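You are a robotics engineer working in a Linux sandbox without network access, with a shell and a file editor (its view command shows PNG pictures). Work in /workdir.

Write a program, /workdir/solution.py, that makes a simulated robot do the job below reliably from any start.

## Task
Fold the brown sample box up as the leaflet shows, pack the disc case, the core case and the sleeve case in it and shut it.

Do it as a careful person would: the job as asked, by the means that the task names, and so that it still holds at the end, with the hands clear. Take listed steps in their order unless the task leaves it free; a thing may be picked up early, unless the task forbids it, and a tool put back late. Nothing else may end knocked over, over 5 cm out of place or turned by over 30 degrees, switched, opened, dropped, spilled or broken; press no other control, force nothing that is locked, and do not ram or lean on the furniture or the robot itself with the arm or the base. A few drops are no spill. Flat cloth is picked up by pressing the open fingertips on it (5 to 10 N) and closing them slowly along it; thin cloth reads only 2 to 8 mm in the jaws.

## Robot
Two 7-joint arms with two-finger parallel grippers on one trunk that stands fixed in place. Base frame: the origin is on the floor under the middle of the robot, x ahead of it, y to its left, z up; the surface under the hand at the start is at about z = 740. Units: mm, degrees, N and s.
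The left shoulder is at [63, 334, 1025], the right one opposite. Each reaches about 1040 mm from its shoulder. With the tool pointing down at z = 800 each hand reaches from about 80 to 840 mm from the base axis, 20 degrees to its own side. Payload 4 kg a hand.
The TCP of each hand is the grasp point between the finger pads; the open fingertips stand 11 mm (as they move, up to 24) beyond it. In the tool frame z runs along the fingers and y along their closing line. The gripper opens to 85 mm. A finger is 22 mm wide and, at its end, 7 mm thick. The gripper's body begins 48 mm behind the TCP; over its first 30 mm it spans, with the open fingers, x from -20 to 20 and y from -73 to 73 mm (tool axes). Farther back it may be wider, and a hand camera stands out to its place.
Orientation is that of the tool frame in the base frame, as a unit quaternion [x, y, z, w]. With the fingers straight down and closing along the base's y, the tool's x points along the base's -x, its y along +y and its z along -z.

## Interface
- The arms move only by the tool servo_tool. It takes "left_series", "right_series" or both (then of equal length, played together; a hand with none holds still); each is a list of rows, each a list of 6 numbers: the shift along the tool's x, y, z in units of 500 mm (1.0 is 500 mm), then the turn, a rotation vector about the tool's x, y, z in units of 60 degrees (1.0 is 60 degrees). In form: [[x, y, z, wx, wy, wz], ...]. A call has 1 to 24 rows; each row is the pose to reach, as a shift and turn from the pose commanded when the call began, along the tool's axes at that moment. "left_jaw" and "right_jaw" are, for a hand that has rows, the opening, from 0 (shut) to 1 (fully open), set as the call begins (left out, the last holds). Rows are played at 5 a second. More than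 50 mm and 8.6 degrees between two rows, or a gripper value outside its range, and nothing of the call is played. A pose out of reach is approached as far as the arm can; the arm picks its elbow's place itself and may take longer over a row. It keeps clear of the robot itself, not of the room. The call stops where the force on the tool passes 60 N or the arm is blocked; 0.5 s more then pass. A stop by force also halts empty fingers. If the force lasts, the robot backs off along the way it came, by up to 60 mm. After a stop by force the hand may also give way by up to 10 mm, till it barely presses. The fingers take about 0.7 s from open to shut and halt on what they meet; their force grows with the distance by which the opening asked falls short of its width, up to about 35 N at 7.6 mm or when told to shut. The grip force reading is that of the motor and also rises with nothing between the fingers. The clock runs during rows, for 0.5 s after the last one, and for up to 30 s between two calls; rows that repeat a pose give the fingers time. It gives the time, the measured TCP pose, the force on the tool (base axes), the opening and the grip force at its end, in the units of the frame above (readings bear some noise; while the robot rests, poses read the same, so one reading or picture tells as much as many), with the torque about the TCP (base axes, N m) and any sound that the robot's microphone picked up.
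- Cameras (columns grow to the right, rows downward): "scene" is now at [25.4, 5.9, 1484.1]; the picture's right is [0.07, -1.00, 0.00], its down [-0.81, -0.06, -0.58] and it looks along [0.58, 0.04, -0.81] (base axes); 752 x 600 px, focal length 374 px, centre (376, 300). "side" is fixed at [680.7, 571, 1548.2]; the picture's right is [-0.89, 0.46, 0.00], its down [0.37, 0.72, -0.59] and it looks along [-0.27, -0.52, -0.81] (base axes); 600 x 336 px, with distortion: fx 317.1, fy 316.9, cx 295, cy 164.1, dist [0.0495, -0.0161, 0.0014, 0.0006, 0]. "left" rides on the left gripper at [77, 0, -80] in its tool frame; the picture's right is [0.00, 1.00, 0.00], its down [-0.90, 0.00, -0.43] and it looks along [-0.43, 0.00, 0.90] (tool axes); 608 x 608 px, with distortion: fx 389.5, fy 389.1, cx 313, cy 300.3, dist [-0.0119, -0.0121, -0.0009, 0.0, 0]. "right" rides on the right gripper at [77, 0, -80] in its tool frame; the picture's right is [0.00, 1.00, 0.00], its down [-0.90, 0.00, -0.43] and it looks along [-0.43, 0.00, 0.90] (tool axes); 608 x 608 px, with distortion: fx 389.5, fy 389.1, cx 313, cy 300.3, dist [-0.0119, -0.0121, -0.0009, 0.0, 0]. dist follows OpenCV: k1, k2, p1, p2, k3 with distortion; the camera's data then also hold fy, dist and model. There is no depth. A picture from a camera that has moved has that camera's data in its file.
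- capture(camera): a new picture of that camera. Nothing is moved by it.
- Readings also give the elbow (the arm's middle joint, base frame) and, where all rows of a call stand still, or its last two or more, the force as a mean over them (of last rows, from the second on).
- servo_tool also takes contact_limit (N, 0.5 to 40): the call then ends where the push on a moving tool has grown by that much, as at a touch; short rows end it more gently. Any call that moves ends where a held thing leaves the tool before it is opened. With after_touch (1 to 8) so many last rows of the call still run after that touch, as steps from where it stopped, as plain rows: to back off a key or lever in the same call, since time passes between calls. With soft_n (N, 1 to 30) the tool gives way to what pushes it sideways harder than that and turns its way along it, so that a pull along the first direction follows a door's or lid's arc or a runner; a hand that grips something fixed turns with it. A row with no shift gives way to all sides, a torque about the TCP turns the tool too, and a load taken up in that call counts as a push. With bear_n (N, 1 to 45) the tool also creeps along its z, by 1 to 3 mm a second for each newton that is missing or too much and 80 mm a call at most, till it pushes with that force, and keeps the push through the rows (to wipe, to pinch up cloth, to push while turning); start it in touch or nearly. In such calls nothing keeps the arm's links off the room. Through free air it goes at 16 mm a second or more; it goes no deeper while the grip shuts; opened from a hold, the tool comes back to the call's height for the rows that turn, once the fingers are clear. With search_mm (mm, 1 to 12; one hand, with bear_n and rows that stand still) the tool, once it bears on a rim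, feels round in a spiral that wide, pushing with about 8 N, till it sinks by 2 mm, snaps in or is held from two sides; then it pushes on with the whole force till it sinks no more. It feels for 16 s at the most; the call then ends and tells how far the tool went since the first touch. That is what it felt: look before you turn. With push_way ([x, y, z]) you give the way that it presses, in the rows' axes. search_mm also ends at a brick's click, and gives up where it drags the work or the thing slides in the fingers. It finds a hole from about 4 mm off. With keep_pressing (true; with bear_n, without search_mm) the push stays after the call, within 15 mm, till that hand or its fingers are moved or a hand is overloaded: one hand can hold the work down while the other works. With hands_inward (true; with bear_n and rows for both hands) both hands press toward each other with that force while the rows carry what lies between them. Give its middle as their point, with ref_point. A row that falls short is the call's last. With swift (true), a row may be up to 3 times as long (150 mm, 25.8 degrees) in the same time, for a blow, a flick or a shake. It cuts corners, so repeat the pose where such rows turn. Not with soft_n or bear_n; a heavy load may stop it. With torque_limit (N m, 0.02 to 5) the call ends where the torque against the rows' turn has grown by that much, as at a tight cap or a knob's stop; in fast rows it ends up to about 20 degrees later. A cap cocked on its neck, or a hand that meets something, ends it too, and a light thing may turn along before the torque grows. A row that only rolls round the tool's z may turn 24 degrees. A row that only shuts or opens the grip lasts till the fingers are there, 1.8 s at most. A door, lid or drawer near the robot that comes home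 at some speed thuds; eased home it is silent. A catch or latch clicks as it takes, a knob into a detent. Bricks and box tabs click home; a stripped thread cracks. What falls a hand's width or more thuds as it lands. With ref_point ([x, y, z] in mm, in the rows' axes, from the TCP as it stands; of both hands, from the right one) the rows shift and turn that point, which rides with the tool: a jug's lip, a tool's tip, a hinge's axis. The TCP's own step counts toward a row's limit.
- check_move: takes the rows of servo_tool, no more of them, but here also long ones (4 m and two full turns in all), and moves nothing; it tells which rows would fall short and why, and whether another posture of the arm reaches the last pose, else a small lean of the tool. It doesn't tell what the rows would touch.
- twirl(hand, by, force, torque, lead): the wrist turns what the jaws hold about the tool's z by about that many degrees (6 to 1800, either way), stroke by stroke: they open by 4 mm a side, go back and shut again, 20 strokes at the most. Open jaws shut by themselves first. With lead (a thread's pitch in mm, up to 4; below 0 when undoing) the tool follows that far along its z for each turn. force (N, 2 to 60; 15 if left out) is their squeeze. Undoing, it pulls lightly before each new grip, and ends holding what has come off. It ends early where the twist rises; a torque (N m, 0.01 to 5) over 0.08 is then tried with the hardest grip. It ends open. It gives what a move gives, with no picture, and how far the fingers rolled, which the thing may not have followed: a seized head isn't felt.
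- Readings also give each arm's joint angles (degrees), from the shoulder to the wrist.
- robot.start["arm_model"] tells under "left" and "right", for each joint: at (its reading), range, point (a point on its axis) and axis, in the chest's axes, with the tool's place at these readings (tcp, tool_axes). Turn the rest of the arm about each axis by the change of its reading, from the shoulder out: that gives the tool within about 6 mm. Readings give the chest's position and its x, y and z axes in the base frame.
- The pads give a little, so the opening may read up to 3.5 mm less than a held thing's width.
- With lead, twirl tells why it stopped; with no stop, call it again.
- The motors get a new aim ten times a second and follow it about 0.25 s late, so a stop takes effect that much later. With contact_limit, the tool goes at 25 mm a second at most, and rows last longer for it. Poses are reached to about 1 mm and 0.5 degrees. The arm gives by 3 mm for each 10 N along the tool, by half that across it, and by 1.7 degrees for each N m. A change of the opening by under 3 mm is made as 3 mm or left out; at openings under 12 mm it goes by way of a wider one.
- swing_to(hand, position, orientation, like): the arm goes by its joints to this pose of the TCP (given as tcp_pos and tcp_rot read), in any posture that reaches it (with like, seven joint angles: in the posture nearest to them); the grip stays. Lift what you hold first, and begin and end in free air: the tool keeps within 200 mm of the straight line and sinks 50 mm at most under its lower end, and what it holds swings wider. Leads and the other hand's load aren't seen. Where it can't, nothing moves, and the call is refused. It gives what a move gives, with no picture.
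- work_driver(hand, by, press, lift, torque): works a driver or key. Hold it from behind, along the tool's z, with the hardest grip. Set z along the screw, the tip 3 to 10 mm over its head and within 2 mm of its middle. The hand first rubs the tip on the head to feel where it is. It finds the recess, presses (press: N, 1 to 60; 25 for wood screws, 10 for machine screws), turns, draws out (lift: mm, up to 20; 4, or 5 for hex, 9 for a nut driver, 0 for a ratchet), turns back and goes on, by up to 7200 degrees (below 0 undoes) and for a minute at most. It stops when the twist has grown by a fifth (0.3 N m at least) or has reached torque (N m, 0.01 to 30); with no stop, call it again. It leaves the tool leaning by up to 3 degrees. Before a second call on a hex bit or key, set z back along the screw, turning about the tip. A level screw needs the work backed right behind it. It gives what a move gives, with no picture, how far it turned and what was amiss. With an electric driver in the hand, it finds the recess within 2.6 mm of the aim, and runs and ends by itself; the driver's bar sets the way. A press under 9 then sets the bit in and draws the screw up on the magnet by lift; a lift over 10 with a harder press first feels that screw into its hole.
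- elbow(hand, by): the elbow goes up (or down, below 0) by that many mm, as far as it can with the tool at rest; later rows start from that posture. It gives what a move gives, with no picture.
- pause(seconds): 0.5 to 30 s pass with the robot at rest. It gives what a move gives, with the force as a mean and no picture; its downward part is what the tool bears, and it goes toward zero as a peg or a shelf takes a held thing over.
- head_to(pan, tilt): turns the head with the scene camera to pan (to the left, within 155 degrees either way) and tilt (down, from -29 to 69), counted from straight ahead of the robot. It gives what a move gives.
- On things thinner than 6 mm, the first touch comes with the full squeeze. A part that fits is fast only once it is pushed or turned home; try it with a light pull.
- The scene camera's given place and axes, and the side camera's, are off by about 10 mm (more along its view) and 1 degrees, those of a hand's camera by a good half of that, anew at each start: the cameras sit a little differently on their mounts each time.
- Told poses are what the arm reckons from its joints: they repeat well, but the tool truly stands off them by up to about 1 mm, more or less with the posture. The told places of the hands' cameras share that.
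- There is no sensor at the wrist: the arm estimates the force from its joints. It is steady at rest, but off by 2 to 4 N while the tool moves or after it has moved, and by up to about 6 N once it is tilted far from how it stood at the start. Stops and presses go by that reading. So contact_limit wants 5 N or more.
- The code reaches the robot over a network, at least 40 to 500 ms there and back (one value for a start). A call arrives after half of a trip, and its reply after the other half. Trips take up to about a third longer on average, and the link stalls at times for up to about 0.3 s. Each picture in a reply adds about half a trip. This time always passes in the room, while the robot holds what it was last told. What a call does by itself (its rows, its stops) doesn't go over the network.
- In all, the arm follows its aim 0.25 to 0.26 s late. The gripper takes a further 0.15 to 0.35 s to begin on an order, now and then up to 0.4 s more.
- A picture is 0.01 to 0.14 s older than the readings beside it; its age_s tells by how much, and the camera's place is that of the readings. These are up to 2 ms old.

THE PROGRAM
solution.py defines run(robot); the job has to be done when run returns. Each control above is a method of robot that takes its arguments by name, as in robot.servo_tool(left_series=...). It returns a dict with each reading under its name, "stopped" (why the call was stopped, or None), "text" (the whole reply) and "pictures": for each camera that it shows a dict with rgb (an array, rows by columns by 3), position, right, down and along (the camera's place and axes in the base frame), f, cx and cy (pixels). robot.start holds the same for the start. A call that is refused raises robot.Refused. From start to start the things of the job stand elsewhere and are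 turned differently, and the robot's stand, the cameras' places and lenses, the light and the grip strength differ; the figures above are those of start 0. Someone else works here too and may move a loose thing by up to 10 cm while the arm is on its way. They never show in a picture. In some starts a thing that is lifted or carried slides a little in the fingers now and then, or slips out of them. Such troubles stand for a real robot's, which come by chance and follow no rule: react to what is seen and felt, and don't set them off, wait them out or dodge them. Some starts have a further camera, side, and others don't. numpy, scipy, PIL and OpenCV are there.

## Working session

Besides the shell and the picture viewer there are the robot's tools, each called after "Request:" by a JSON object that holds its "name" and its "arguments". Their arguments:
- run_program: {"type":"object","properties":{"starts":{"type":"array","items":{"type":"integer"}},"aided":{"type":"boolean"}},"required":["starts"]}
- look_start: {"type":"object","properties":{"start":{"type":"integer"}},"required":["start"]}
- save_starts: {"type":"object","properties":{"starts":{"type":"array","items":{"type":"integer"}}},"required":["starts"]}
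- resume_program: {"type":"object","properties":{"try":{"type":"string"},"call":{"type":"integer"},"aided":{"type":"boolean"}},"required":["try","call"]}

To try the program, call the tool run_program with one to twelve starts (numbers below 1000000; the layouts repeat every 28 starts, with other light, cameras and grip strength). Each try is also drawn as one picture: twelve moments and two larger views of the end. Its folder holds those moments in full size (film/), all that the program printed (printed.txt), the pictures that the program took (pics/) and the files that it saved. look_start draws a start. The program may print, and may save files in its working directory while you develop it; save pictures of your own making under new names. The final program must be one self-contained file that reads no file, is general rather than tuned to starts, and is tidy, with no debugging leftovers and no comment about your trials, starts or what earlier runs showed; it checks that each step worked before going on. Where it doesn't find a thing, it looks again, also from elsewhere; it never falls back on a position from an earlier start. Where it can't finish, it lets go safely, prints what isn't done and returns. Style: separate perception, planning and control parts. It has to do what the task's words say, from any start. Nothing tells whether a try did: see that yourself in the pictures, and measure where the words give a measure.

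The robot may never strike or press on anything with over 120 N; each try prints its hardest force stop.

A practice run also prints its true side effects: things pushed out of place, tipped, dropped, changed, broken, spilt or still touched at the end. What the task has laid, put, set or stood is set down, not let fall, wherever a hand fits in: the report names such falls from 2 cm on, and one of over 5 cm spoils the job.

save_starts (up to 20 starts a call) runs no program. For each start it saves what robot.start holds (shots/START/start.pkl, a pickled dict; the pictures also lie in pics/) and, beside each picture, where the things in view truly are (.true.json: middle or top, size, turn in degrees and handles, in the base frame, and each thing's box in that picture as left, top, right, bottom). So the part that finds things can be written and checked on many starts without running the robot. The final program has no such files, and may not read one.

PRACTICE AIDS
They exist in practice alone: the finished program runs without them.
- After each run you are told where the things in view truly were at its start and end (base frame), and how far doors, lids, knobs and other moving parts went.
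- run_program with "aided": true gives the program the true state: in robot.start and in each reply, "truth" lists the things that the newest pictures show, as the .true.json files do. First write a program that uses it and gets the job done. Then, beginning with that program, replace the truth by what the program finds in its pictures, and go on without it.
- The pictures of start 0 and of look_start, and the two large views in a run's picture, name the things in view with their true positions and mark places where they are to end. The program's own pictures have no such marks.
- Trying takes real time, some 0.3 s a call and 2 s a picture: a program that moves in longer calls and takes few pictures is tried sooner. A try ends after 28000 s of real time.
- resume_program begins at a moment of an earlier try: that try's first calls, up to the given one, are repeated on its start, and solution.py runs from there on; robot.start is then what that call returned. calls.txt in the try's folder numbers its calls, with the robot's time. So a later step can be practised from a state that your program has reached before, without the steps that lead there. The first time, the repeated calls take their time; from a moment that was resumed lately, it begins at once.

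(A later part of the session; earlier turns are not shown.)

```bash
cd /workdir; wc -l src/*.py; cat src/p0_head.py src/p1_things.py src/p1b_robot.py
```

```text
   94 src/p0_head.py
  102 src/p1_things.py
  101 src/p1b_robot.py
  337 src/p2_perception.py
  354 src/p3_planning.py
  142 src/p4_control.py
  566 src/p5_job.py
 1696 total
"""Folds the sample box, packs the three cases in it and shuts it.

The file has four parts: geometry, perception, planning and control. The job
itself, step by step, comes last. Units are mm, degrees, N and s.

The box frame has its origin on the table under the middle of the box's base,
x across the box and y from the front wall towards the lid.
"""
import functools
import itertools
import re
from collections import namedtuple

import cv2
import numpy as np
from scipy.optimize import least_squares
from scipy.spatial import cKDTree
from scipy.spatial.transform import Rotation

# =============================================================================
# Geometry
# =============================================================================

X, Y, Z = np.eye(3)
HANDS = ("left", "right")
inv = np.linalg.inv
norm = np.linalg.norm


def sind(a):
    return np.sin(np.radians(a))


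def cosd(a):
    return np.cos(np.radians(a))


def wrap(a):
    return (a + 180) % 360 - 180


def toward(azimuth):
    return np.array([cosd(azimuth), sind(azimuth), 0.0])


def azimuth_of(v):
    return np.degrees(np.arctan2(v[1], v[0]))


def turn(vector):
    """The rotation matrix of a rotation vector in degrees."""
    return cv2.Rodrigues(np.radians(np.asarray(vector, float)))[0]


def turn_vector(R):
    return Rotation.from_matrix(R).as_rotvec(degrees=True)


def pose(position=(0, 0, 0), R=np.eye(3)):
    M = np.eye(4)
    M[:3, :3], M[:3, 3] = R, position
    return M


def shifted(M, shift):
    return pose(shift) @ M


def raised(M, height):
    return pose(height * Z) @ M


def apply(M, points):
    return np.asarray(points, float) @ M[:3, :3].T + M[:3, 3]


def blend(A, B, t):
    swing = turn_vector(B[:3, :3] @ A[:3, :3].T)
    return pose(A[:3, 3] + (B - A)[:3, 3] * t, turn(swing * t) @ A[:3, :3])


def flat_pose(x, y, z, yaw):
    return pose([x, y, z], turn(yaw * Z))


def yaw_of(M):
    return azimuth_of(M[:3, 0])


def span(first, last, step):
    """Evenly spaced values from first to last, no more than step apart."""
    return np.linspace(first, last, int(np.ceil(abs(last - first) / step)) + 1)


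def symmetric(half):
    """An outline from its right half."""
    return half + [(-x, y) for x, y in reversed(half)]


def corners(low, high):
    return np.array(list(itertools.product(*zip(low, high))), float)


CARD = 3.0
Panel = namedtuple("Panel", "parent hinge outward width outline")


def box_panels():
    """The panels of the flat blank, each after the one it hangs on."""
    panels = {
        "base": Panel(None, (0, 0), 0, 0, symmetric([(101.5, -61.7), (101.5, 61.7)])),
        "front wall": Panel("base", (0, -61.7), 270, 41.1, symmetric([(102.8, -61.7), (102.8, -102.8)])),
        "wall top": Panel("front wall", (0, -102.8), 270, 6.7, symmetric([(98.6, -102.8), (98.6, -109.5)])),
        "inner wall": Panel("wall top", (0, -109.5), 270, 38.5, symmetric([(98.5, -109.5), (96.2, -148.0)])),
        "back wall": Panel("base", (0, 61.7), 90, 40.9, symmetric([(100.5, 61.7), (100.5, 102.6)])),
        "lid": Panel("back wall", (0, 102.6), 90, 113.1, symmetric([(97.0, 102.6), (97.0, 215.7)])),
        "flap": Panel("lid", (0, 215.7), 90, 32.8, symmetric([(92.3, 215.7), (80.7, 248.5)])),
    }
    pairs = {
        "side": Panel("base", (101.5, 0), 0, 40.6, [(101.5, -58.2), (142.1, -58.2), (142.1, 58.2), (101.5, 58.2)]),
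        "front ear": Panel("{} side", (122, -58.2), 270, 52.0,
                           [(104.5, -58.2), (140.4, -58.2), (140.4, -91.5), (130.6, -111.0), (104.5, -111.0)]),
        "back ear": Panel("{} side", (122, 58.2), 90, 47.5,
                          [(104.0, 58.2), (140.4, 58.2), (140.4, 87.5), (130.4, 106.6), (104.0, 106.6)]),
        "tab": Panel("inner wall", (56, -148.0), 270, 3.2, [(38.5, -148), (73.7, -148), (72.7, -151.2), (39.5, -151.2)]),
        "wing": Panel("lid", (97, 170), 0, 32.7,
                      [(97, 108.0), (107, 112.3), (118.8, 123.5), (129.7, 145.0), (129.7, 197.0), (97, 209.0)]),
    }
    for (side, sign), (name, p) in itertools.product((("right", 1), ("left", -1)), pairs.items()):
        panels[f"{side} {name}"] = Panel(
            p.parent.format(side), (sign * p.hinge[0], p.hinge[1]), p.outward if sign > 0 else 180 - p.outward,
            p.width, [(sign * x, y) for x, y in p.outline])
    return panels


PANELS = box_panels()
PRISMS = {name: np.array([(x, y, z) for x, y in p.outline for z in (0, CARD)]) for name, p in PANELS.items()}
BLANK_MIDDLE = np.array([0, 48.0, 0])
BLANK_RADIUS = 220
CASE_SIZE = np.array([44.0, 74.0, 20.0])
CASES = ("disc", "core", "sleeve")


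class Box:
    """The box's pose and the angle by which each of its creases is folded."""

    def __init__(self, frame, angles=()):
        self.frame = frame
        self.angles = {**dict.fromkeys(PANELS, 0.0), **dict(angles)}

    def at(self, frame):
        return Box(frame, self.angles)

    def folded(self, angles):
        return Box(self.frame, {**self.angles, **angles})

    def frames(self):
        """For each panel, the pose that takes its place in the flat blank to where it is now."""
        frames = {None: self.frame}
        for name, p in PANELS.items():
            frames[name] = frames[p.parent]
            if self.angles[name]:
                R = turn(toward(p.outward - 90) * self.angles[name])
                pivot = np.array([*p.hinge, CARD / 2])
                frames[name] = frames[name] @ pose(pivot - R @ pivot, R)
        return frames

    def crease(self, name):
        """The frame under the middle of a panel's crease, with x toward the unfolded panel."""
        p = PANELS[name]
        return self.frames()[p.parent] @ flat_pose(*p.hinge, 0, p.outward)

    def solids(self):
        frames = self.frames()
        return [apply(frames[name], PRISMS[name]) for name in PANELS]

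    def top(self):
        return max(solid[:, 2].max() for solid in self.solids())

    def middle(self):
        return apply(self.frame, BLANK_MIDDLE)


class Case(namedtuple("Case", "frame size")):
    """A case at rest: the frame under its middle and its extent along that frame's axes."""

    def solids(self):
        return [apply(self.frame, corners(self.size * [-0.5, -0.5, 0], self.size * [0.5, 0.5, 1]))]

    def middle(self):
        return apply(self.frame, self.size[2] / 2 * Z)

    def lies_flat(self):
        return self.size[2] == CASE_SIZE[2]


TIP = 23.7
TIP_HALF_WIDTH = 11.0
JAW_MAX = 85.0
UPPER_ARM, FOREARM, WRIST = 421.0, 314.4, 309.5
JOINT_STIFFNESS = 1000 * np.array([4200, 1330, 500, 750, 430, 440, 390.0])
TOOL_GIVE = np.array([0.05, 0.05, 0.33])
MOST_GIVE = 35.0


def other(hand):
    return HANDS[1 - HANDS.index(hand)]


def own_side(hand):
    return 1 if hand == "left" else -1


def attitude(camera, lean=0, way=0):
    """Fingers down, with the camera toward one azimuth and the wrist leaning toward another."""
    return turn(toward(way + 90) * lean) @ turn(camera * Z) @ np.diag([1.0, -1, -1])


def heading_and_tilt(R):
    axis = np.cross(Z, -R[:, 2])
    tilt = axis / max(norm(axis), 1e-9) * np.degrees(np.arctan2(norm(axis), -R[2, 2]))
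    return azimuth_of(turn(-tilt) @ R[:, 0]), tilt


def tip_length(opening):
    """How far the fingertips stand beyond the TCP; they swing on links as they open."""
    return TIP - 57.15 + np.sqrt(57.15 ** 2 - max(opening / 2 - 6, 0) ** 2)


def tip_at(point, R, opening=0, across=(0, 0)):
    """The tool pose that puts the fingertips' middle, or a place beside it, at the point."""
    return pose(np.asarray(point, float) - R @ [*across, tip_length(opening)], R)


def backed(M, distance):
    return M @ pose(-distance * Z)


@functools.lru_cache(maxsize=None)
def hand_shape(opening):
    """Points that fill the gripper, its camera and the wrist, in the tool frame."""
    tip, half = tip_length(opening), opening / 2
    blocks = [((-20, -43, -95), (20, 43, -48)), ((-58, -16, -112), (-38, 16, -72)),
              ((62, -17, -100), (96, 17, -66)), ((40, -46, -170), (85, 46, -138))]
    for s in (1, -1):
        blocks += [((-11, s * half, tip - 37), (11, s * (half + 6.5), tip)),
                   ((-8, s * half, tip - 40), (8, s * (half + 13), tip - 6)),
                   ((-17, s * half, tip - 70), (17, s * (half + 30), tip - 48)),
                   ((-17, s * 20, -80), (17, s * (63 + half / 4), tip - 75))]
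    points = [list(itertools.product(*(span(a, b, 16) for a, b in zip(*block)))) for block in blocks]
    points += [[toward(a) * (38 if z > -140 else 46) + z * Z for a in range(0, 360, 30)] for z in range(-80, -350, -22)]
    return np.vstack(points)


class Arm:
    """The kinematics of one arm."""

    def __init__(self, model, chest):
        self.points, self.tcp = apply(chest, model["point"]), apply(chest, model["tcp"])
        self.axes, self.readings = np.array(model["axis"]) @ chest[:3, :3].T, model["at"]
        self.shoulder = np.array([*self.points[0, :2], self.points[1, 2]])
        self.roll_sign = np.sign(self.axes[6] @ (self.points[5] - self.tcp))

    def jacobian(self, angles):
        M, points, axes = np.eye(4), [], []
        for point, axis, zero, angle in zip(self.points, self.axes, self.readings, angles):
            points.append(apply(M, point))
            axes.append(M[:3, :3] @ axis)
            R = turn(axes[-1] * (angle - zero))
            M = pose(points[-1] - R @ points[-1], R) @ M
        return np.vstack([np.cross(axes, apply(M, self.tcp) - points).T, np.transpose(axes)])

    def aim_for(self, M, force, angles):
        """The pose to ask for so that the arm, giving way to this force on the fingertips, stands at M."""
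        R, J = M[:3, :3], self.jacobian(angles)
        give = (J / JOINT_STIFFNESS) @ J.T @ np.r_[force, np.cross(TIP * R[:, 2], force)]
        give[:3] += R @ (TOOL_GIVE * (R.T @ force))
        give *= MOST_GIVE / max(norm(give[:3]), MOST_GIVE)
        return pose(M[:3, 3] - give[:3], turn(-np.degrees(give[3:])) @ R)

    def joints(self, M):
        """The places of the elbow, taken as high as it can be, and of the wrist."""
        wrist = apply(M, -WRIST * Z)
        reach = np.clip(norm(wrist - self.shoulder), 150, UPPER_ARM + FOREARM - 1)
        along = (wrist - self.shoulder) / norm(wrist - self.shoulder)
        up = Z - along[2] * along
        ahead = (reach ** 2 + UPPER_ARM ** 2 - FOREARM ** 2) / (2 * reach)
        return self.shoulder + ahead * along + np.sqrt(UPPER_ARM ** 2 - ahead ** 2) * up / norm(up), wrist

    def roll(self, M):
        """About the last joint's angle: 0 with the camera facing away from the shoulder."""
        return wrap(heading_and_tilt(M[:3, :3])[0] - self.bearing(M))

    def bearing(self, M):
        return azimuth_of(apply(M, -WRIST * Z) - self.shoulder)
```

```bash
cd /workdir; cat src/p2_perception.py
```

```text
# =============================================================================
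# Perception
# =============================================================================

MOUNT_ERROR = np.array([4, 4, 10, 0.7, 0.7, 0.7])
TABLE_HUE = np.array([0.268, 0.365, 0.332])


def nudge(error):
    """The pose made of a shift and a rotation vector."""
    return pose(error[:3], turn(error[3:]))


def grown(mask, radius):
    disc = cv2.getStructuringElement(cv2.MORPH_ELLIPSE, (2 * radius + 1,) * 2)
    return cv2.dilate(mask.astype(np.uint8), disc) > 0


def opened(mask):
    """The mask without its lone pixels."""
    return mask & (cv2.boxFilter(mask.astype(np.uint8), -1, (3, 3), normalize=False) >= 4)


def hues(rgb):
    """Red less green and green less blue, as shares of the brightness, and the brightness."""
    r, g, b = np.moveaxis(rgb, 2, 0)
    total = r + g + b + 6
    return (r - g) / total, (g - b) / total, total / 3


class View:
    """A picture, freed of lens distortion and sorted by colour."""

    def __init__(self, picture, mount=np.eye(4)):
        axes = np.column_stack([picture[k] for k in ("right", "down", "along")])
        self.told = pose(picture["position"], Rotation.from_matrix(axes).as_matrix())
        self.pose = self.told @ mount
        self.focal = np.array([picture["f"], picture.get("fy", picture["f"])])
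        self.centre = np.array([picture["cx"], picture["cy"]]) - 0.5
        lens = np.array([[self.focal[0], 0, self.centre[0]], [0, self.focal[1], self.centre[1]], [0, 0, 1]])
        rgb = np.asarray(picture["rgb"], np.float32)
        rgb = cv2.undistort(rgb, lens, np.array(picture.get("dist", np.zeros(5)), float))
        self._sort(cv2.GaussianBlur(rgb, (0, 0), 0.8))
        self.rim = self._card_rim()

    def _sort(self, rgb):
        warm, yellow, light = hues(rgb)
        greenish = (warm < -0.055) & (abs(yellow - 0.035) < 0.06) & (light > 40)
        if greenish.mean() > 0.02:
            table = np.median(rgb[greenish], axis=0)
            rgb = rgb * (TABLE_HUE / TABLE_HUE.sum() * table.sum() / table).astype(np.float32)
            warm, yellow, light = hues(rgb)
        self.redness = rgb[..., 0] - rgb[..., 1:].mean(2)
        self.table = (warm < -0.045) & (warm > -0.2) & (yellow > -0.03) & (yellow < 0.1) & (light > 20)
        self.card = (warm > 0.01) & (warm < 0.17) & (yellow > 0.07) & (yellow < 0.22) & (light > 45)
        self.white = (light > 150) & (abs(warm) < 0.05) & (yellow < 0.06)
        noise = 1.5 / (light + 1)
        self.cases = {"disc": (yellow < -0.04 - noise) & (warm < 0),
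                      "core": (warm - yellow > 0.05 + 2 * noise) & (yellow > -0.06),
                      "sleeve": (yellow - warm > 0.23 + noise) & (yellow > 0.1) & (warm < -0.08)}

    def _card_rim(self):
        """Points on the border between card and table, to a fraction of a pixel."""
        near = grown(self.card, 3) & grown(self.table, 3) & ~grown(sum(self.cases.values()), 3)
        window = np.ones((7, 7), np.uint8)
        excess = self.redness - (cv2.dilate(self.redness, window) + cv2.erode(self.redness, window)) / 2
        points = []
        for dy, dx in ((0, 1), (1, 0)):
            a, b = excess[:-1, :-1], excess[dy:, dx:][:len(near) - 1, :near.shape[1] - 1]
            rows, cols = np.nonzero((a * b < 0) & (abs(a - b) > 5) & near[:-1, :-1])
            part = a[rows, cols] / (a[rows, cols] - b[rows, cols])
            points.append(np.column_stack([cols + dx * part, rows + dy * part]))
        return np.vstack(points)

    def project(self, points):
        p = (points - self.pose[:3, 3]) @ self.pose[:3, :3]
        return p[..., :2] / np.maximum(p[..., 2:], 10) * self.focal + self.centre

    def onto_level(self, pixels, z):
        """Where the rays through these pixels meet the level z."""
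        rays = np.column_stack([(pixels - self.centre) / self.focal, np.ones(len(pixels))]) @ self.pose[:3, :3].T
        return self.pose[:3, 3] + rays * ((z - self.pose[2, 3]) / np.minimum(rays[:, 2], -1e-3))[:, None]

    def hulls(self, solids):
        return [cv2.convexHull(self.project(s).astype(np.float32))[:, 0] for s in solids]

    def outside(self, solids, pixels):
        """How far the pixels lie outside the silhouette of the convex solids, below 0 inside."""
        distance = np.full(len(pixels), np.inf)
        for solid in solids:
            projected = self.project(solid)
            hull = projected[cv2.convexHull(projected.astype(np.float32), returnPoints=False)[:, 0]]
            edges = np.roll(hull, -1, axis=0) - hull
            normals = edges[:, ::-1] * [1, -1] / (norm(edges, axis=1)[:, None] + 1e-9)
            distance = np.minimum(distance, (normals @ pixels.T - (normals * hull).sum(1)[:, None]).max(0))
        return distance

    def silhouette(self, solids):
        return filled(self.table.shape, self.hulls(solids))

    def from_above(self, mask, grid, z):
        """The mask as it would lie on the level z, on a grid."""
        pixels = self.project(grid.points(z)).astype(np.float32)
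        return cv2.remap(mask.astype(np.float32), pixels[..., 0], pixels[..., 1], cv2.INTER_LINEAR)


def filled(shape, polygons):
    mask = np.zeros(shape, np.uint8)
    for polygon in polygons:
        cv2.fillConvexPoly(mask, np.round(np.clip(polygon, -1e4, 1e4) * 8).astype(np.int32), 1, shift=3)
    return mask > 0


class Grid:
    """Square cells on the table; rows run along y and columns along x."""

    def __init__(self, low, high, cell):
        self.low, self.cell = np.array(low, float), cell
        self.shape = tuple(((np.array(high) - self.low) // cell + 1).astype(int)[::-1])

    def points(self, z):
        rows, cols = np.indices(self.shape)
        return np.dstack([self.low[0] + cols * self.cell, self.low[1] + rows * self.cell, np.full(self.shape, z)])

    def cells(self, points):
        return (np.asarray(points)[..., :2] - self.low) / self.cell

    def read(self, values, points):
        cols, rows = np.moveaxis(np.round(self.cells(points)).astype(int), -1, 0)
        return values[np.clip(rows, 0, self.shape[0] - 1), np.clip(cols, 0, self.shape[1] - 1)]

    def distance_to(self, mask):
        return cv2.distanceTransform((~mask).astype(np.uint8), cv2.DIST_L2, 5) * self.cell


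TABLE_GRID = Grid((-100, -800), (1100, 800), 4)


def rims_near(views, solids, reach, count=400):
    """For each view, a sample of its card rim within so many pixels of the solids' silhouette."""
    rims = [view.rim[abs(view.outside(solids, view.rim)) < reach] for view in views]
    return [rim[::len(rim) // count + 1] for rim in rims]


def robust_fit(misfit, start, prior, scales):
    """Minimises pixel misfits, counting outliers ever less, plus the squares of prior."""
    values = np.array(start, float)
    for scale in scales:
        def residuals(v):
            r = misfit(v)
            return np.r_[np.sign(r) * np.sqrt(np.log1p((r / scale) ** 2)) * scale, prior(v)]
        values = least_squares(lambda v: residuals(v - 100), values + 100, diff_step=2e-4, max_nfev=12, ftol=1e-4).x - 100
    return values


def search_box(views, box):
    """The box, folded as it is, wherever on the table its silhouette fits best."""
    z, (x, y, _) = box.frame[2, 3], box.frame[:3, 3]
    patch = Grid((x - 360, y - 360), (x + 360, y + 360), TABLE_GRID.cell)
    seen = [view.from_above(view.card * 1.0 - view.table, TABLE_GRID, z) for view in views]
    best = []
    for yaw in range(0, 360, 4):
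        solids = box.at(flat_pose(x, y, z, yaw)).solids()
        score = 0
        for view, colours in zip(views, seen):
            shape = filled(patch.shape, [patch.cells(view.onto_level(h, z)) for h in view.hulls(solids)])
            score = score + cv2.filter2D(colours, -1, np.float32(2.0 * shape - grown(shape, 8)),
                                         borderType=cv2.BORDER_CONSTANT)
        row, col = np.unravel_index(np.argmax(score), score.shape)
        best.append((score[row, col], *(TABLE_GRID.low + np.array([col, row]) * TABLE_GRID.cell), z, yaw))
    return box.at(flat_pose(*max(best)[1:]))


def refine_box(views, box, creases, scales):
    """Fits the box's pose and the given creases to the card's rim in the views."""
    start = np.array([*box.frame[:2, 3], yaw_of(box.frame)] + [box.angles[c] for c in creases])
    rims = rims_near(views, box.solids(), 4 * scales[0] + 3)

    def box_of(v):
        return Box(flat_pose(v[0], v[1], box.frame[2, 3], v[2]), {**box.angles, **dict(zip(creases, v[3:]))})

    def misfit(v):
        solids = box_of(v).solids()
        return np.concatenate([view.outside(solids, rim) for view, rim in zip(views, rims)])

    weights = np.array([0.02] * 3 + [0.5] * len(creases))
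    return box_of(robust_fit(misfit, start, lambda v: (v - start) * weights, scales))


def scan_creases(views, box, creases, step):
    """The box with these creases at the angles that explain the colours best."""
    def wrong_pixels(trial):
        solids = trial.solids()
        shapes = [view.silhouette(solids) for view in views]
        wrong = sum(np.count_nonzero(s & v.table) - np.count_nonzero(s & v.card) for s, v in zip(shapes, views))
        return wrong + 2 * sum(abs(trial.angles[c] - box.angles[c]) for c in creases)

    grid = itertools.product(range(-5, 131, step), repeat=len(creases))
    return min([box, *(box.folded(dict(zip(creases, angles))) for angles in grid)], key=wrong_pixels)


def agreement(views, box):
    """The share of the box's outline, where it is seen against the table, that has card's rim on it."""
    hits = total = 0
    for view in views:
        shape = view.silhouette(box.solids())
        outline = shape & grown(~shape, 1) & grown(view.table, 4)
        rim = np.zeros(shape.shape, bool)
        rim[tuple(np.round(view.rim).astype(int).T[::-1])] = True
        hits, total = hits + np.count_nonzero(outline & grown(rim, 2)), total + np.count_nonzero(outline)
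    return hits / max(total, 200)


def measure_box(views, box, creases):
    """The box near its expected place, with the given creases measured, or None if it is not there."""
    box = refine_box(views, box, [], (10, 3))
    if "lid" in creases:
        box = scan_creases(views, box, ["back wall", "lid"], 10)
    for crease in list(creases) * min(len(creases), 2):
        box = scan_creases(views, box, [crease], 5)
    box = refine_box(views, box, creases, (2.5, 1))
    return box if agreement(views, box) > 0.6 else None


def calibrate(views_by_camera, box):
    """Finds how each camera sits on its mount from views of the flat blank; returns the mounts and the box."""
    cameras = list(views_by_camera)
    start = np.r_[box.frame[:3, 3], yaw_of(box.frame), np.zeros(6 * len(cameras))]
    weights = np.r_[0.02, 0.02, 12, 0.02, np.tile(2 / MOUNT_ERROR, len(cameras))]
    views = [view for camera in cameras for view in views_by_camera[camera]]

    def settle(v):
        mounts = {camera: nudge(error) for camera, error in zip(cameras, v[4:].reshape(-1, 6))}
        for camera in cameras:
            for view in views_by_camera[camera]:
                view.pose = view.told @ mounts[camera]
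        return mounts, box.at(flat_pose(*v[:4]))

    def misfit(v):
        solids = settle(v)[1].solids()
        return np.concatenate([view.outside(solids, rim) for view, rim in zip(views, rims)])

    values = start
    for reach, scales in ((25, (8, 3)), (5, (1,))):
        rims = rims_near(views, settle(values)[1].solids(), reach, 300)
        values = robust_fit(misfit, values, lambda v: (v - start) * weights, scales)
    return settle(values)


def case_outline(view, name, level, near=None):
    """Pixels round this case's patch of colour, or None. From afar, its white labels count as part of it."""
    far = view.pose[2, 3] - level > 500
    colour = opened(view.cases[name])
    shown = colour | view.white & far
    count, labels = cv2.connectedComponents(grown(shown, 2).astype(np.uint8))
    rows, cols = np.nonzero(shown)
    pixels, labels, coloured = np.column_stack([cols, rows]).astype(float), labels[rows, cols], colour[rows, cols]
    spots = view.onto_level(pixels, level + CASE_SIZE[2])
    coloured &= (spots[:, 0] > 100) & (spots[:, 0] < 900) & (abs(spots[:, 1]) < 620)
    if near is not None:
        coloured &= norm(spots[:, :2] - near[:2], axis=1) < 190
    areas = np.bincount(labels, coloured * (norm(spots - view.pose[:3, 3], axis=1) / view.focal[0]) ** 2, count)
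    if areas.max() < 150:
        return None
    patch = labels == areas.argmax()
    if far:
        away = norm(spots - spots[patch & coloured].mean(0), axis=1)
        patch = coloured & (away < 85) | patch & (away[patch].max() < 110)
    hull = cv2.convexHull(pixels[patch].astype(np.float32))[:, 0]
    if (hull < 6).any() or (hull > np.array(colour.shape[::-1]) - 7).any():
        return None
    return np.vstack([np.linspace(a, b, int(norm(b - a) / 2) + 1, endpoint=False)
                      for a, b in zip(hull, np.roll(hull, -1, axis=0))])


def find_case(view, name, level, near=None):
    """The case as it lies on the level, and the misfit of its outline in mm; (None, inf) if it is not in view."""
    outline = case_outline(view, name, level, near)
    if outline is None:
        return None, np.inf
    fits = []
    for axes, doubt in (((0, 1, 2), 0), ((2, 1, 0), 0.4), ((2, 0, 1), 0.4)):
        size = CASE_SIZE[list(axes)]
        (x, y), sides, angle = cv2.minAreaRect(view.onto_level(outline, level + 0.6 * size[2])[:, :2].astype(np.float32))
        for yaw in (angle, angle + 90) if doubt else (angle + 90 * (sides[0] > sides[1]),):
            def misfit(v):
                return view.outside(Case(flat_pose(v[0], v[1], level, v[2]), size).solids(), outline)
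            v = robust_fit(misfit, (x, y, yaw), lambda v: [], (3,))
            case = Case(flat_pose(v[0], v[1], level, v[2]), size)
            pixel = norm(case.middle() - view.pose[:3, 3]) / view.focal[0]
            fits.append((np.mean(abs(misfit(v))) * pixel + doubt, case))
    error, case = min(fits, key=lambda fit: fit[0])
    return case, error


def held_case(view, name, case, tool):
    """The case's frame in the tool's, as it is seen between the fingers, where it may have slid or tipped."""
    outline = case_outline(view, name, case.frame[2, 3] + case.size[2] - CASE_SIZE[2], case.middle())
    middle, held = apply(inv(tool), case.middle()), inv(tool) @ case.frame

    def slid(v):
        return pose(middle + v[0] * X + v[1] * Z, turn(v[2] * Y)) @ pose(-middle) @ held

    def misfit(v):
        return view.outside(Case(tool @ slid(v), case.size).solids(), outline)

    if outline is None:
        return held
    slide = robust_fit(misfit, np.zeros(3), lambda v: v * 0.3, (20, 3))
    return slid(slide * (abs(slide) > [3, 4, 6])) if np.mean(abs(misfit(slide))) < 7 else held


class Table:
    """Where the table top is free: how far each place is from its edges and from the things that stay on it."""

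    def __init__(self, view, level, loose_things):
        self.level = level
        loose = view.silhouette([s for thing in loose_things for s in thing.solids()])
        loose = grown(loose | opened(sum(view.cases.values()) > 0), 8)
        seen = view.from_above(view.table, TABLE_GRID, level) > 0.5
        seen = ~grown(~grown(seen, 3), 3)
        _, labels, stats, _ = cv2.connectedComponentsWithStats(seen.astype(np.uint8))
        seen = labels == 1 + np.argmax(stats[1:, cv2.CC_STAT_AREA])
        top = filled(seen.shape, [cv2.convexHull(np.argwhere(seen)[:, ::-1].astype(np.int32))[:, 0]])
        taken = top & ~seen & (view.from_above(loose, TABLE_GRID, level) < 0.5)
        self._edge = TABLE_GRID.distance_to(~top) - TABLE_GRID.distance_to(top)
        self._room = TABLE_GRID.distance_to(grown(taken & ~grown(~taken, 4), 4))

    def inside(self, points):
        """How far the points lie within the table's edges."""
        return TABLE_GRID.read(self._edge, points)

    def room(self, points):
        """How far the points are, seen from above, from things that stand on the table."""
        return TABLE_GRID.read(self._room, points)
```

```bash
cd /workdir; cat src/p3_planning.py
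```

```text
# =============================================================================
# Planning
# =============================================================================

Stroke = namedtuple("Stroke", "hand poses opening detail cost", defaults=(0, None, 0))
Grip = namedtuple("Grip", "hand pose width cost")

CREASE_MOMENT = 1.2
STRADDLE = 25
LID_SPREAD = 60
BACK_SWING = 55
ASIDE = {hand: pose([340, 540 * own_side(hand), 1070], attitude(25 * own_side(hand))) for hand in HANDS}
PACKED_AT = {"disc": (-55, 4.5), "core": (0, 4.5), "sleeve": (55, 4.5)}


def penalty(value, good, bad):
    """0 on the good side of good, 1 at bad, and steep beyond."""
    share = max((value - good) / (bad - good), 0)
    return share ** 2 + 10 * max(share - 1, 0)


def finger(crease, out, up, camera):
    """Upright shut fingers with the lower edge of their inner side so far out from a crease and up from the table."""
    return crease @ tip_at([out + TIP_HALF_WIDTH, 0, up], attitude(camera))


def under_side(angle, radius):
    """Where a point on a panel's underside is at this fold angle: out from the crease, and up."""
    half = CARD / 2
    return radius * cosd(angle) + half * sind(angle), half + radius * sind(angle) - half * cosd(angle)


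def crease_force(crease, panel, angle, radius):
    """The force with which a panel at this angle resists a finger so far from its crease."""
    length = np.ptp(np.array(panel.outline) @ toward(panel.outward + 90)[:2])
    return CREASE_MOMENT * length / radius * (sind(angle) * crease[:3, 0] - cosd(angle) * Z)


def folding_finger(crease, width, angle, camera):
    """The finger pose that holds a panel at this angle: by its edge up to upright, then by its underside."""
    if angle < 90:
        out, up = under_side(angle, width)
        return finger(crease, out, max(up - 11, 1.5), camera)
    return finger(crease, *under_side(angle, width - 11), camera)


def resting_on(point, R):
    """Shut fingers over the point, with their lowest corner at its height."""
    return tip_at(np.asarray(point) + Z * (abs(R[2, :2]) @ [8, 4.5]), R)


def ear_finger(box, ear, angle, camera, lean, height=10):
    """The finger pose, leaning toward the box's middle, that has turned an ear in by about this angle."""
    side = PANELS[ear].parent
    sx, sy = np.sign(PANELS[ear].hinge)
    x = 101.5 + 20 * cosd(box.angles[side]) - 38 * sind(angle)
    return box.frame @ tip_at([sx * x, sy * (58.2 + 38 * cosd(angle)), height], attitude(camera, lean, 90 + 90 * sx))


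def inner_wall_pinch(box, angle):
    """The pinch on the upturned inner wall that has raised the front wall to this angle."""
    lean = angle / 4
    y, z = -61.7 - 47.8 * cosd(angle) + 18 * sind(lean), CARD / 2 + 47.8 * sind(angle) + 18 * cosd(lean)
    return box.frame @ tip_at([-35, y, z], attitude(180, lean, 90))


def straddle(box, y, z, lean=0, opening=STRADDLE):
    """Fingers astride the front wall, the outer one's tip so far behind its crease and above the table."""
    return box.frame @ tip_at([-48, -61.7 + y, z], attitude(180, lean, 270), opening, (0, -opening / 2))


def rolling_over(box):
    """From outside the half-raised front wall: one finger stands it up while the other lays the inner wall over."""
    def on_wall(angle, lean, radius=35):
        out, up = under_side(angle, radius)
        return straddle(box, -out, up, lean)

    return [straddle(box, -80, 85, 30), straddle(box, -75, 35, 56), on_wall(50, 56), on_wall(66, 54),
            on_wall(88, 32), on_wall(90, 15), on_wall(90, 0, 30), straddle(box, -CARD / 2, 16)]


def base_hold(box):
    """Shut fingers on the back of the base, clear of the hand that works on the front wall."""
    return box.frame @ resting_on([45, 42, CARD], attitude(270, 28, 70))


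def wall_press(box):
    """Shut fingers on top of the front wall, beside the hand that is astride it."""
    return box.frame @ tip_at([70, -55, 45], attitude(270, 15, 0))


def front_hold(box):
    """Shut fingers on top of the closed front wall, leaning away from the lid."""
    return box.frame @ tip_at([0, -54, 46], attitude(270, 30, 270), 0, (-TIP_HALF_WIDTH, 0))


def wing_pinch(box, wing, camera, lean, angle):
    """The pinch on a lid wing that has raised the back wall to this angle."""
    sx, inward = np.sign(PANELS[wing].hinge[0]), np.clip(box.angles[wing] - 90, 3, 25)
    R = turn(-sx * inward * Y) @ attitude(camera, lean, 90)
    return box.folded({"back wall": angle}).frames()["lid"] @ tip_at([sx * (97 - 12 * sind(inward)), 165, 13.5], R)


def lid_point(box, back, lid, radius):
    """A point on the middle line of the lid's outside, so far from its crease, in the box frame."""
    return apply(Box(np.eye(4), {"back wall": back, "lid": lid}).frames()["lid"], [0, 102.6 + radius, 0])


def lid_fingers(box, point, lean, behind=0, spread=LID_SPREAD):
    """Spread fingers leaning back, with the front one's tip at a point of the box frame or behind it."""
    return box.frame @ tip_at(point, attitude(180, lean, 90), spread, (0, -spread / 2 - behind))


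def lid_push(box, back, lid, spread=LID_SPREAD):
    """The pose whose front finger holds the lid at these angles from behind."""
    slope, lean = back + lid, 40
    if slope <= 60:
        under_edge = lid_point(box, back, lid, 114.6) - 15 * np.array([0, sind(lean), cosd(lean)])
        return lid_fingers(box, under_edge, lean, 13, spread)
    point = lid_point(box, back, lid, np.interp(slope, [70, 110, 140], [100, 85, 58]))
    return lid_fingers(box, point, lean, np.interp(slope, [60, 75, 135, 145], [11, 7, 6.5, 0]), spread)


def lid_clamp(box, lid):
    """The pose with the front finger on the lid at this angle and the other behind the upright back wall."""
    slope = 90 - lid
    radius = (LID_SPREAD * cosd(slope + 16) - CARD / 2 * (1 - sind(slope))) / cosd(slope)
    return lid_fingers(box, lid_point(box, 90, lid, radius), slope + 16)


def flap_finger(box, lid, flap, radius=23):
    """Shut fingers whose tip holds the flap of the nearly closed lid at this angle."""
    frames = Box(np.eye(4), {"back wall": 90, "lid": lid, "flap": flap}).frames()
    point = apply(frames["flap"], [0, 215.7 + radius, 0])
    return box.frame @ tip_at(point, attitude(270, 12, 270), 0, (-TIP_HALF_WIDTH, 0))


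def route(arm, start, goal, height, roll):
    """Poses up to the height, across and down; the wrist, now at roll, turns the way its joint allows."""
    (heading, tilt), (last_heading, last_tilt) = (heading_and_tilt(M[:3, :3]) for M in (start, goal))
    roll += wrap(arm.roll(start) - roll)
    swing = arm.roll(goal) - roll + wrap(arm.bearing(goal) - arm.bearing(start))
    swing += wrap(last_heading - heading - swing)
    first, last = (raised(M, max(height - M[2, 3], 0))[:3, 3] for M in (start, goal))
    return [pose(first + (last - first) * t, turn(tilt + (last_tilt - tilt) * t) @ attitude(heading + swing * t))
            for t in np.linspace(0, 1, 9)] + [goal]


def clear_height(box):
    """A height for the TCP at which the fingers pass over the box and the cases."""
    return max(box.top(), box.frame[2, 3] + CASE_SIZE[2]) + 60


def height_over(points, start, end, level):
    """A height for a carried case's underside at which it clears the points beside its way."""
    way = cKDTree(np.linspace(start, end, 20)[:, :2])
    return np.max(points[way.query(points[:, :2])[0] < 85, 2], initial=level) + 18


def surface_points(thing):
    """Points on the edges and diagonals of a thing's solids."""
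    pairs = [pair for solid in thing.solids() for pair in itertools.combinations(solid[1::2], 2)]
    return np.vstack([np.linspace(a, b, int(norm(b - a) / 8) + 2) for a, b in pairs])


def watch_poses(box):
    """A pose for each hand from which its camera sees the box."""
    x, y, z = box.middle()
    x, y = np.clip(x + 15, 330, 520), np.clip(y, -80, 80)
    return {hand: pose([x, y + 190 * own_side(hand), z + 255], attitude(0)) for hand in HANDS}


def calibration_poses(box):
    """Pairs of poses that show the blank to both cameras, turned and tilted differently each time."""
    watch = watch_poses(box)
    places = {hand: watch[hand][:3, 3] - [25, 70 * own_side(hand), 10] for hand in HANDS}
    return [{hand: pose(places[hand], attitude(camera * own_side(hand), lean, 90 * own_side(hand))) for hand in HANDS}
            for camera, lean in ((-80, 28), (80, 0))] + [watch]


class Planner:
    """Chooses hands, attitudes and places by how far they keep from every limit."""

    def __init__(self, arms, table):
        self.arms, self.table = arms, table
        self.chosen, self.shunned = [], []

    def shun_last(self):
        """Makes what was chosen last, which went wrong, a little less attractive from now on."""
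        self.shunned, self.chosen = self.shunned + self.chosen, []

    def strain(self, hand, poses):
        """How near the worst of the poses comes to the arm's joint limits."""
        arm, worst = self.arms[hand], 0
        for M, roll in zip(poses, np.unwrap([arm.roll(M) for M in poses], period=360)):
            elbow, wrist = arm.joints(M)
            reach = norm(wrist - arm.shoulder)
            bend = np.degrees(np.arccos(np.clip((wrist - elbow) @ M[:3, 2] / norm(wrist - elbow), -1, 1)))
            worst = max(worst, penalty(reach, 300, 252) + penalty(reach, 640, 720)
                        + penalty(bend, 90, 112) + penalty(abs(roll), 100, 155))
        return worst

    def crowding(self, poses, opening):
        """How near the hand comes to the things that stand on the table."""
        points = np.vstack([apply(M, hand_shape(opening)) for M in poses])
        points = points[points[:, 2] < self.table.level + 300]
        return penalty((self.table.room(points) + 0.1 * (points[:, 2] - self.table.level)).min(), 60, 15)

    def cost(self, stroke):
        failures = sum(hand == stroke.hand and np.allclose(M, stroke.poses[0], atol=[[0.1, 0.1, 0.1, 15]])
                       for hand, M in self.shunned)
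        return (stroke.cost + 0.5 * failures + self.strain(stroke.hand, stroke.poses)
                + self.crowding(stroke.poses, stroke.opening))

    def best(self, strokes):
        return min(strokes, key=self.cost)

    def _forearm(self, hand, M):
        elbow, wrist = self.arms[hand].joints(M)
        return np.vstack([np.linspace(elbow, wrist, 7), np.linspace(wrist, apply(M, -190 * Z), 3)])

    def beside(self, stroke, poses):
        """For each of these poses of the other hand, the cost of its being there during the stroke."""
        swept = cKDTree(np.vstack([apply(M, hand_shape(stroke.opening)) for M in stroke.poses]))
        links = cKDTree(np.vstack([self._forearm(stroke.hand, M) for M in stroke.poses]))
        return np.array([penalty(min(swept.query(apply(M, hand_shape(0)), distance_upper_bound=60)[0].min(), 60), 55, 15)
                         + penalty(links.query(self._forearm(other(stroke.hand), M))[0].min(), 210, 125) for M in poses])

    def with_hold(self, box, options):
        """Of (stroke, spot) options the best stroke, and a pose in which the other hand presses on its spot."""
        walls = np.vstack([surface_points(box), box.middle() + 900 * Z])
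        walls = cKDTree(walls[walls[:, 2] > self.table.level + 10])
        leans = [(lean, way) for lean in (14, 28) for way in range(0, 360, 45)]
        attitudes = [attitude(way + offset, lean, way) for lean, way in leans for offset in (0, 90, 180, 270)]
        found = []
        for stroke, spot in options:
            holds = [box.frame @ resting_on([*spot, CARD], R) for R in attitudes]
            costs = self.beside(stroke, holds) + [
                self.cost(Stroke(other(stroke.hand), [M])) + 0.3 * (1 + M[2, 2])
                + penalty(walls.query(apply(M, hand_shape(0)))[0].min(), 25, 6) for M in holds]
            found.append((self.cost(stroke) + costs.min(), stroke, holds[costs.argmin()]))
        _, stroke, hold = min(found, key=lambda option: option[0])
        self.chosen = [(stroke.hand, stroke.poses[0]), (other(stroke.hand), hold)]
        return stroke, hold

    def panel_fold(self, box, holds):
        """How to fold one of the panels in holds, which maps each to the spot to hold down meanwhile."""
        options = []
        for (name, spot), hand, camera in itertools.product(holds.items(), HANDS, (0, 180)):
            crease, width = box.crease(name), PANELS[name].width
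            poses = [finger(crease, out, 0, camera) for out in (width + 6, 0, -0.8 * width)]
            off_table = penalty(self.table.inside(apply(crease, (width + 8) * X)), 15, -5)
            options.append((Stroke(hand, poses, 0, (name, camera), off_table), spot))
        return self.with_hold(box, options)

    def ear_fold(self, box, ears):
        """How to fold these ears, which are at the same end of the box."""
        spot = (0, -35 * np.sign(PANELS[ears[0]].hinge[1]))
        options = []
        for hand, camera, lean in itertools.product(HANDS, (0, 90, 180, 270), (0, 11)):
            poses = [ear_finger(box, ear, a, camera, lean) for ear in ears for a in (-45, 60, 135)]
            options.append((Stroke(hand, poses, 0, (camera, lean), lean / 20), spot))
        return self.with_hold(box, options)

    def back_fold(self, box):
        """How to pinch a wing to raise the back wall."""
        options = []
        for wing, camera, lean in itertools.product(("right wing", "left wing"), (90, 270), (18, 28)):
            poses = [wing_pinch(box, wing, camera, lean, angle) for angle in (0, 30, BACK_SWING)]
            spot = (-40 * np.sign(PANELS[wing].hinge[0]), -5)
            options.append((Stroke("right", poses, 26, (wing, camera, lean)), spot))
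        return self.with_hold(box.folded({"back wall": BACK_SWING}), options)

    def work_place(self):
        """Where the box is to be folded: its front to the robot's left, with room for the hands on either side."""
        def cost(place):
            x, y, yaw = place
            frame = flat_pose(x, y, self.table.level, yaw)
            near = apply(frame, [(143, -100, 0), (143, 100, 0), (130, 200, 0)])
            far = apply(frame, [(-143, y, 0) for y in range(-140, 241, 40)])
            ends = apply(frame, [(0, -150, 0), (0, 250, 0)])
            return (penalty(self.table.inside(near).min(), 30, 0) + penalty(self.table.room(far).min(), 110, 25)
                    + penalty(self.table.room(apply(frame, BLANK_MIDDLE)), BLANK_RADIUS + 25, BLANK_RADIUS + 5)
                    + penalty(self.table.inside(ends).min(), 60, 10)
                    + penalty(norm((near[0] - self.arms["left"].shoulder)[:2]), 250, 190)
                    + ((x - 430) / 150) ** 2 + ((y - 55) / 90) ** 2 + ((yaw - 180) / 20) ** 2)

        x, y, yaw = min(itertools.product(range(300, 561, 5), range(-5, 136, 10), range(168, 193, 4)), key=cost)
        return flat_pose(x, y, self.table.level, yaw)

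    @staticmethod
    def slides(box, goal):
        """The two ways to the goal: straight to its place, then round one way or the other."""
        first, last, yaw = box.middle(), apply(goal, BLANK_MIDDLE), yaw_of(box.frame)
        swing = wrap(yaw_of(goal) - yaw)
        for angle in (swing, swing - 360 * np.sign(swing)):
            places = [(p, yaw) for p in np.linspace(first, last, 5)] + [(last, a) for a in span(yaw, yaw + angle, 8)]
            yield abs(angle), [flat_pose(*p, a) @ pose(-BLANK_MIDDLE) for p, a in places]

    def slide(self, box, goal):
        """How to pinch a raised side and slide the blank to the goal."""
        strokes = []
        for name, hand, camera in itertools.product(("right side", "left side"), HANDS, (90, 270)):
            angle = box.angles[name]
            for along in (35, -35) if angle > 55 else ():
                pinch = inv(box.frame) @ box.crease(name) @ pose([0, along, CARD / 2], turn(Y * (90 - angle)))
                pinch = pinch @ tip_at([0, 0, 16], attitude(camera))
                strokes += [Stroke(hand, [frame @ pinch for frame in frames], 40, frames[-1], swing / 400)
                            for swing, frames in self.slides(box, goal)]
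        return self.best(strokes)

    def work_zone(self, box, goal):
        """For each cell of the table, how far it is from all that the blank and the fingers will sweep."""
        def footprint(frame):
            return filled(TABLE_GRID.shape, [cv2.convexHull(
                TABLE_GRID.cells(np.vstack(box.at(frame).solids())).astype(np.float32))[:, 0]])

        swept = sum(footprint(frame) for frame in next(self.slides(box, goal))[1][:5]) > 0
        circle = norm(TABLE_GRID.points(goal[2, 3]) - apply(goal, BLANK_MIDDLE), axis=2) < BLANK_RADIUS + 30
        return TABLE_GRID.distance_to(grown(swept, 4) | grown(footprint(box.frame), 9) | circle)

    def grips(self, case, neighbours=(), hands=HANDS, axes=(0, 1), leans=(0, 12, -12, 24, -24)):
        """The ways to grip a case across these of its axes, best first."""
        others = cKDTree(np.vstack([9000 * Z, *neighbours]))
        found = []
        for hand, axis, flip, lean in itertools.product(hands, axes, (0, 180), leans):
            width, camera = case.size[axis], 90 * (1 - axis) + flip
            opening = min(width + 16, JAW_MAX)
            depth = max(case.size[2] - 16, 5) + 8 * abs(sind(lean))
            M = case.frame @ tip_at(depth * Z, attitude(camera, lean, camera), width)
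            gap = others.query(apply(M, hand_shape(opening)))[0].min()
            cost = self.cost(Stroke(hand, [M], opening)) + penalty(gap, 16, 4) + abs(lean) / 80
            found.append(Grip(hand, M, width, cost))
        return sorted(found, key=lambda grip: grip.cost)

    def parking(self, case, grip, zone, others):
        """A free place for the case, out of the work zone and easy to pick from."""
        spots = TABLE_GRID.points(self.table.level)[::4, ::4].reshape(-1, 3)
        spots = spots[(TABLE_GRID.read(zone, spots) > 50) & (self.table.inside(spots) > 50)]
        reach = norm((spots - self.arms[grip.hand].shoulder)[:, :2], axis=1)
        spots = spots[(reach > 250) & (reach < 680)]

        def cost(spot):
            move = spot - case.frame[:3, 3]
            way = np.linspace(case.frame[:3, 3], spot, 8)[2:]
            upright = pose(spot + 25 * Z, attitude(azimuth_of(spot - self.arms[grip.hand].shoulder)))
            return (norm(move) / 500 + penalty(self.table.inside(spot), 100, 45)
                    + penalty(self.table.room(way).min(), 60, 10) + penalty(self.table.room(spot), 150, 70)
                    + sum(penalty(norm((spot - c.middle())[:2]), 135, 100) for c in others)
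                    + self.strain(grip.hand, [shifted(grip.pose, move)]) + self.strain(grip.hand, [upright]))

        return shifted(case.frame, min(spots, key=cost) - case.frame[:3, 3]) if len(spots) else None
```

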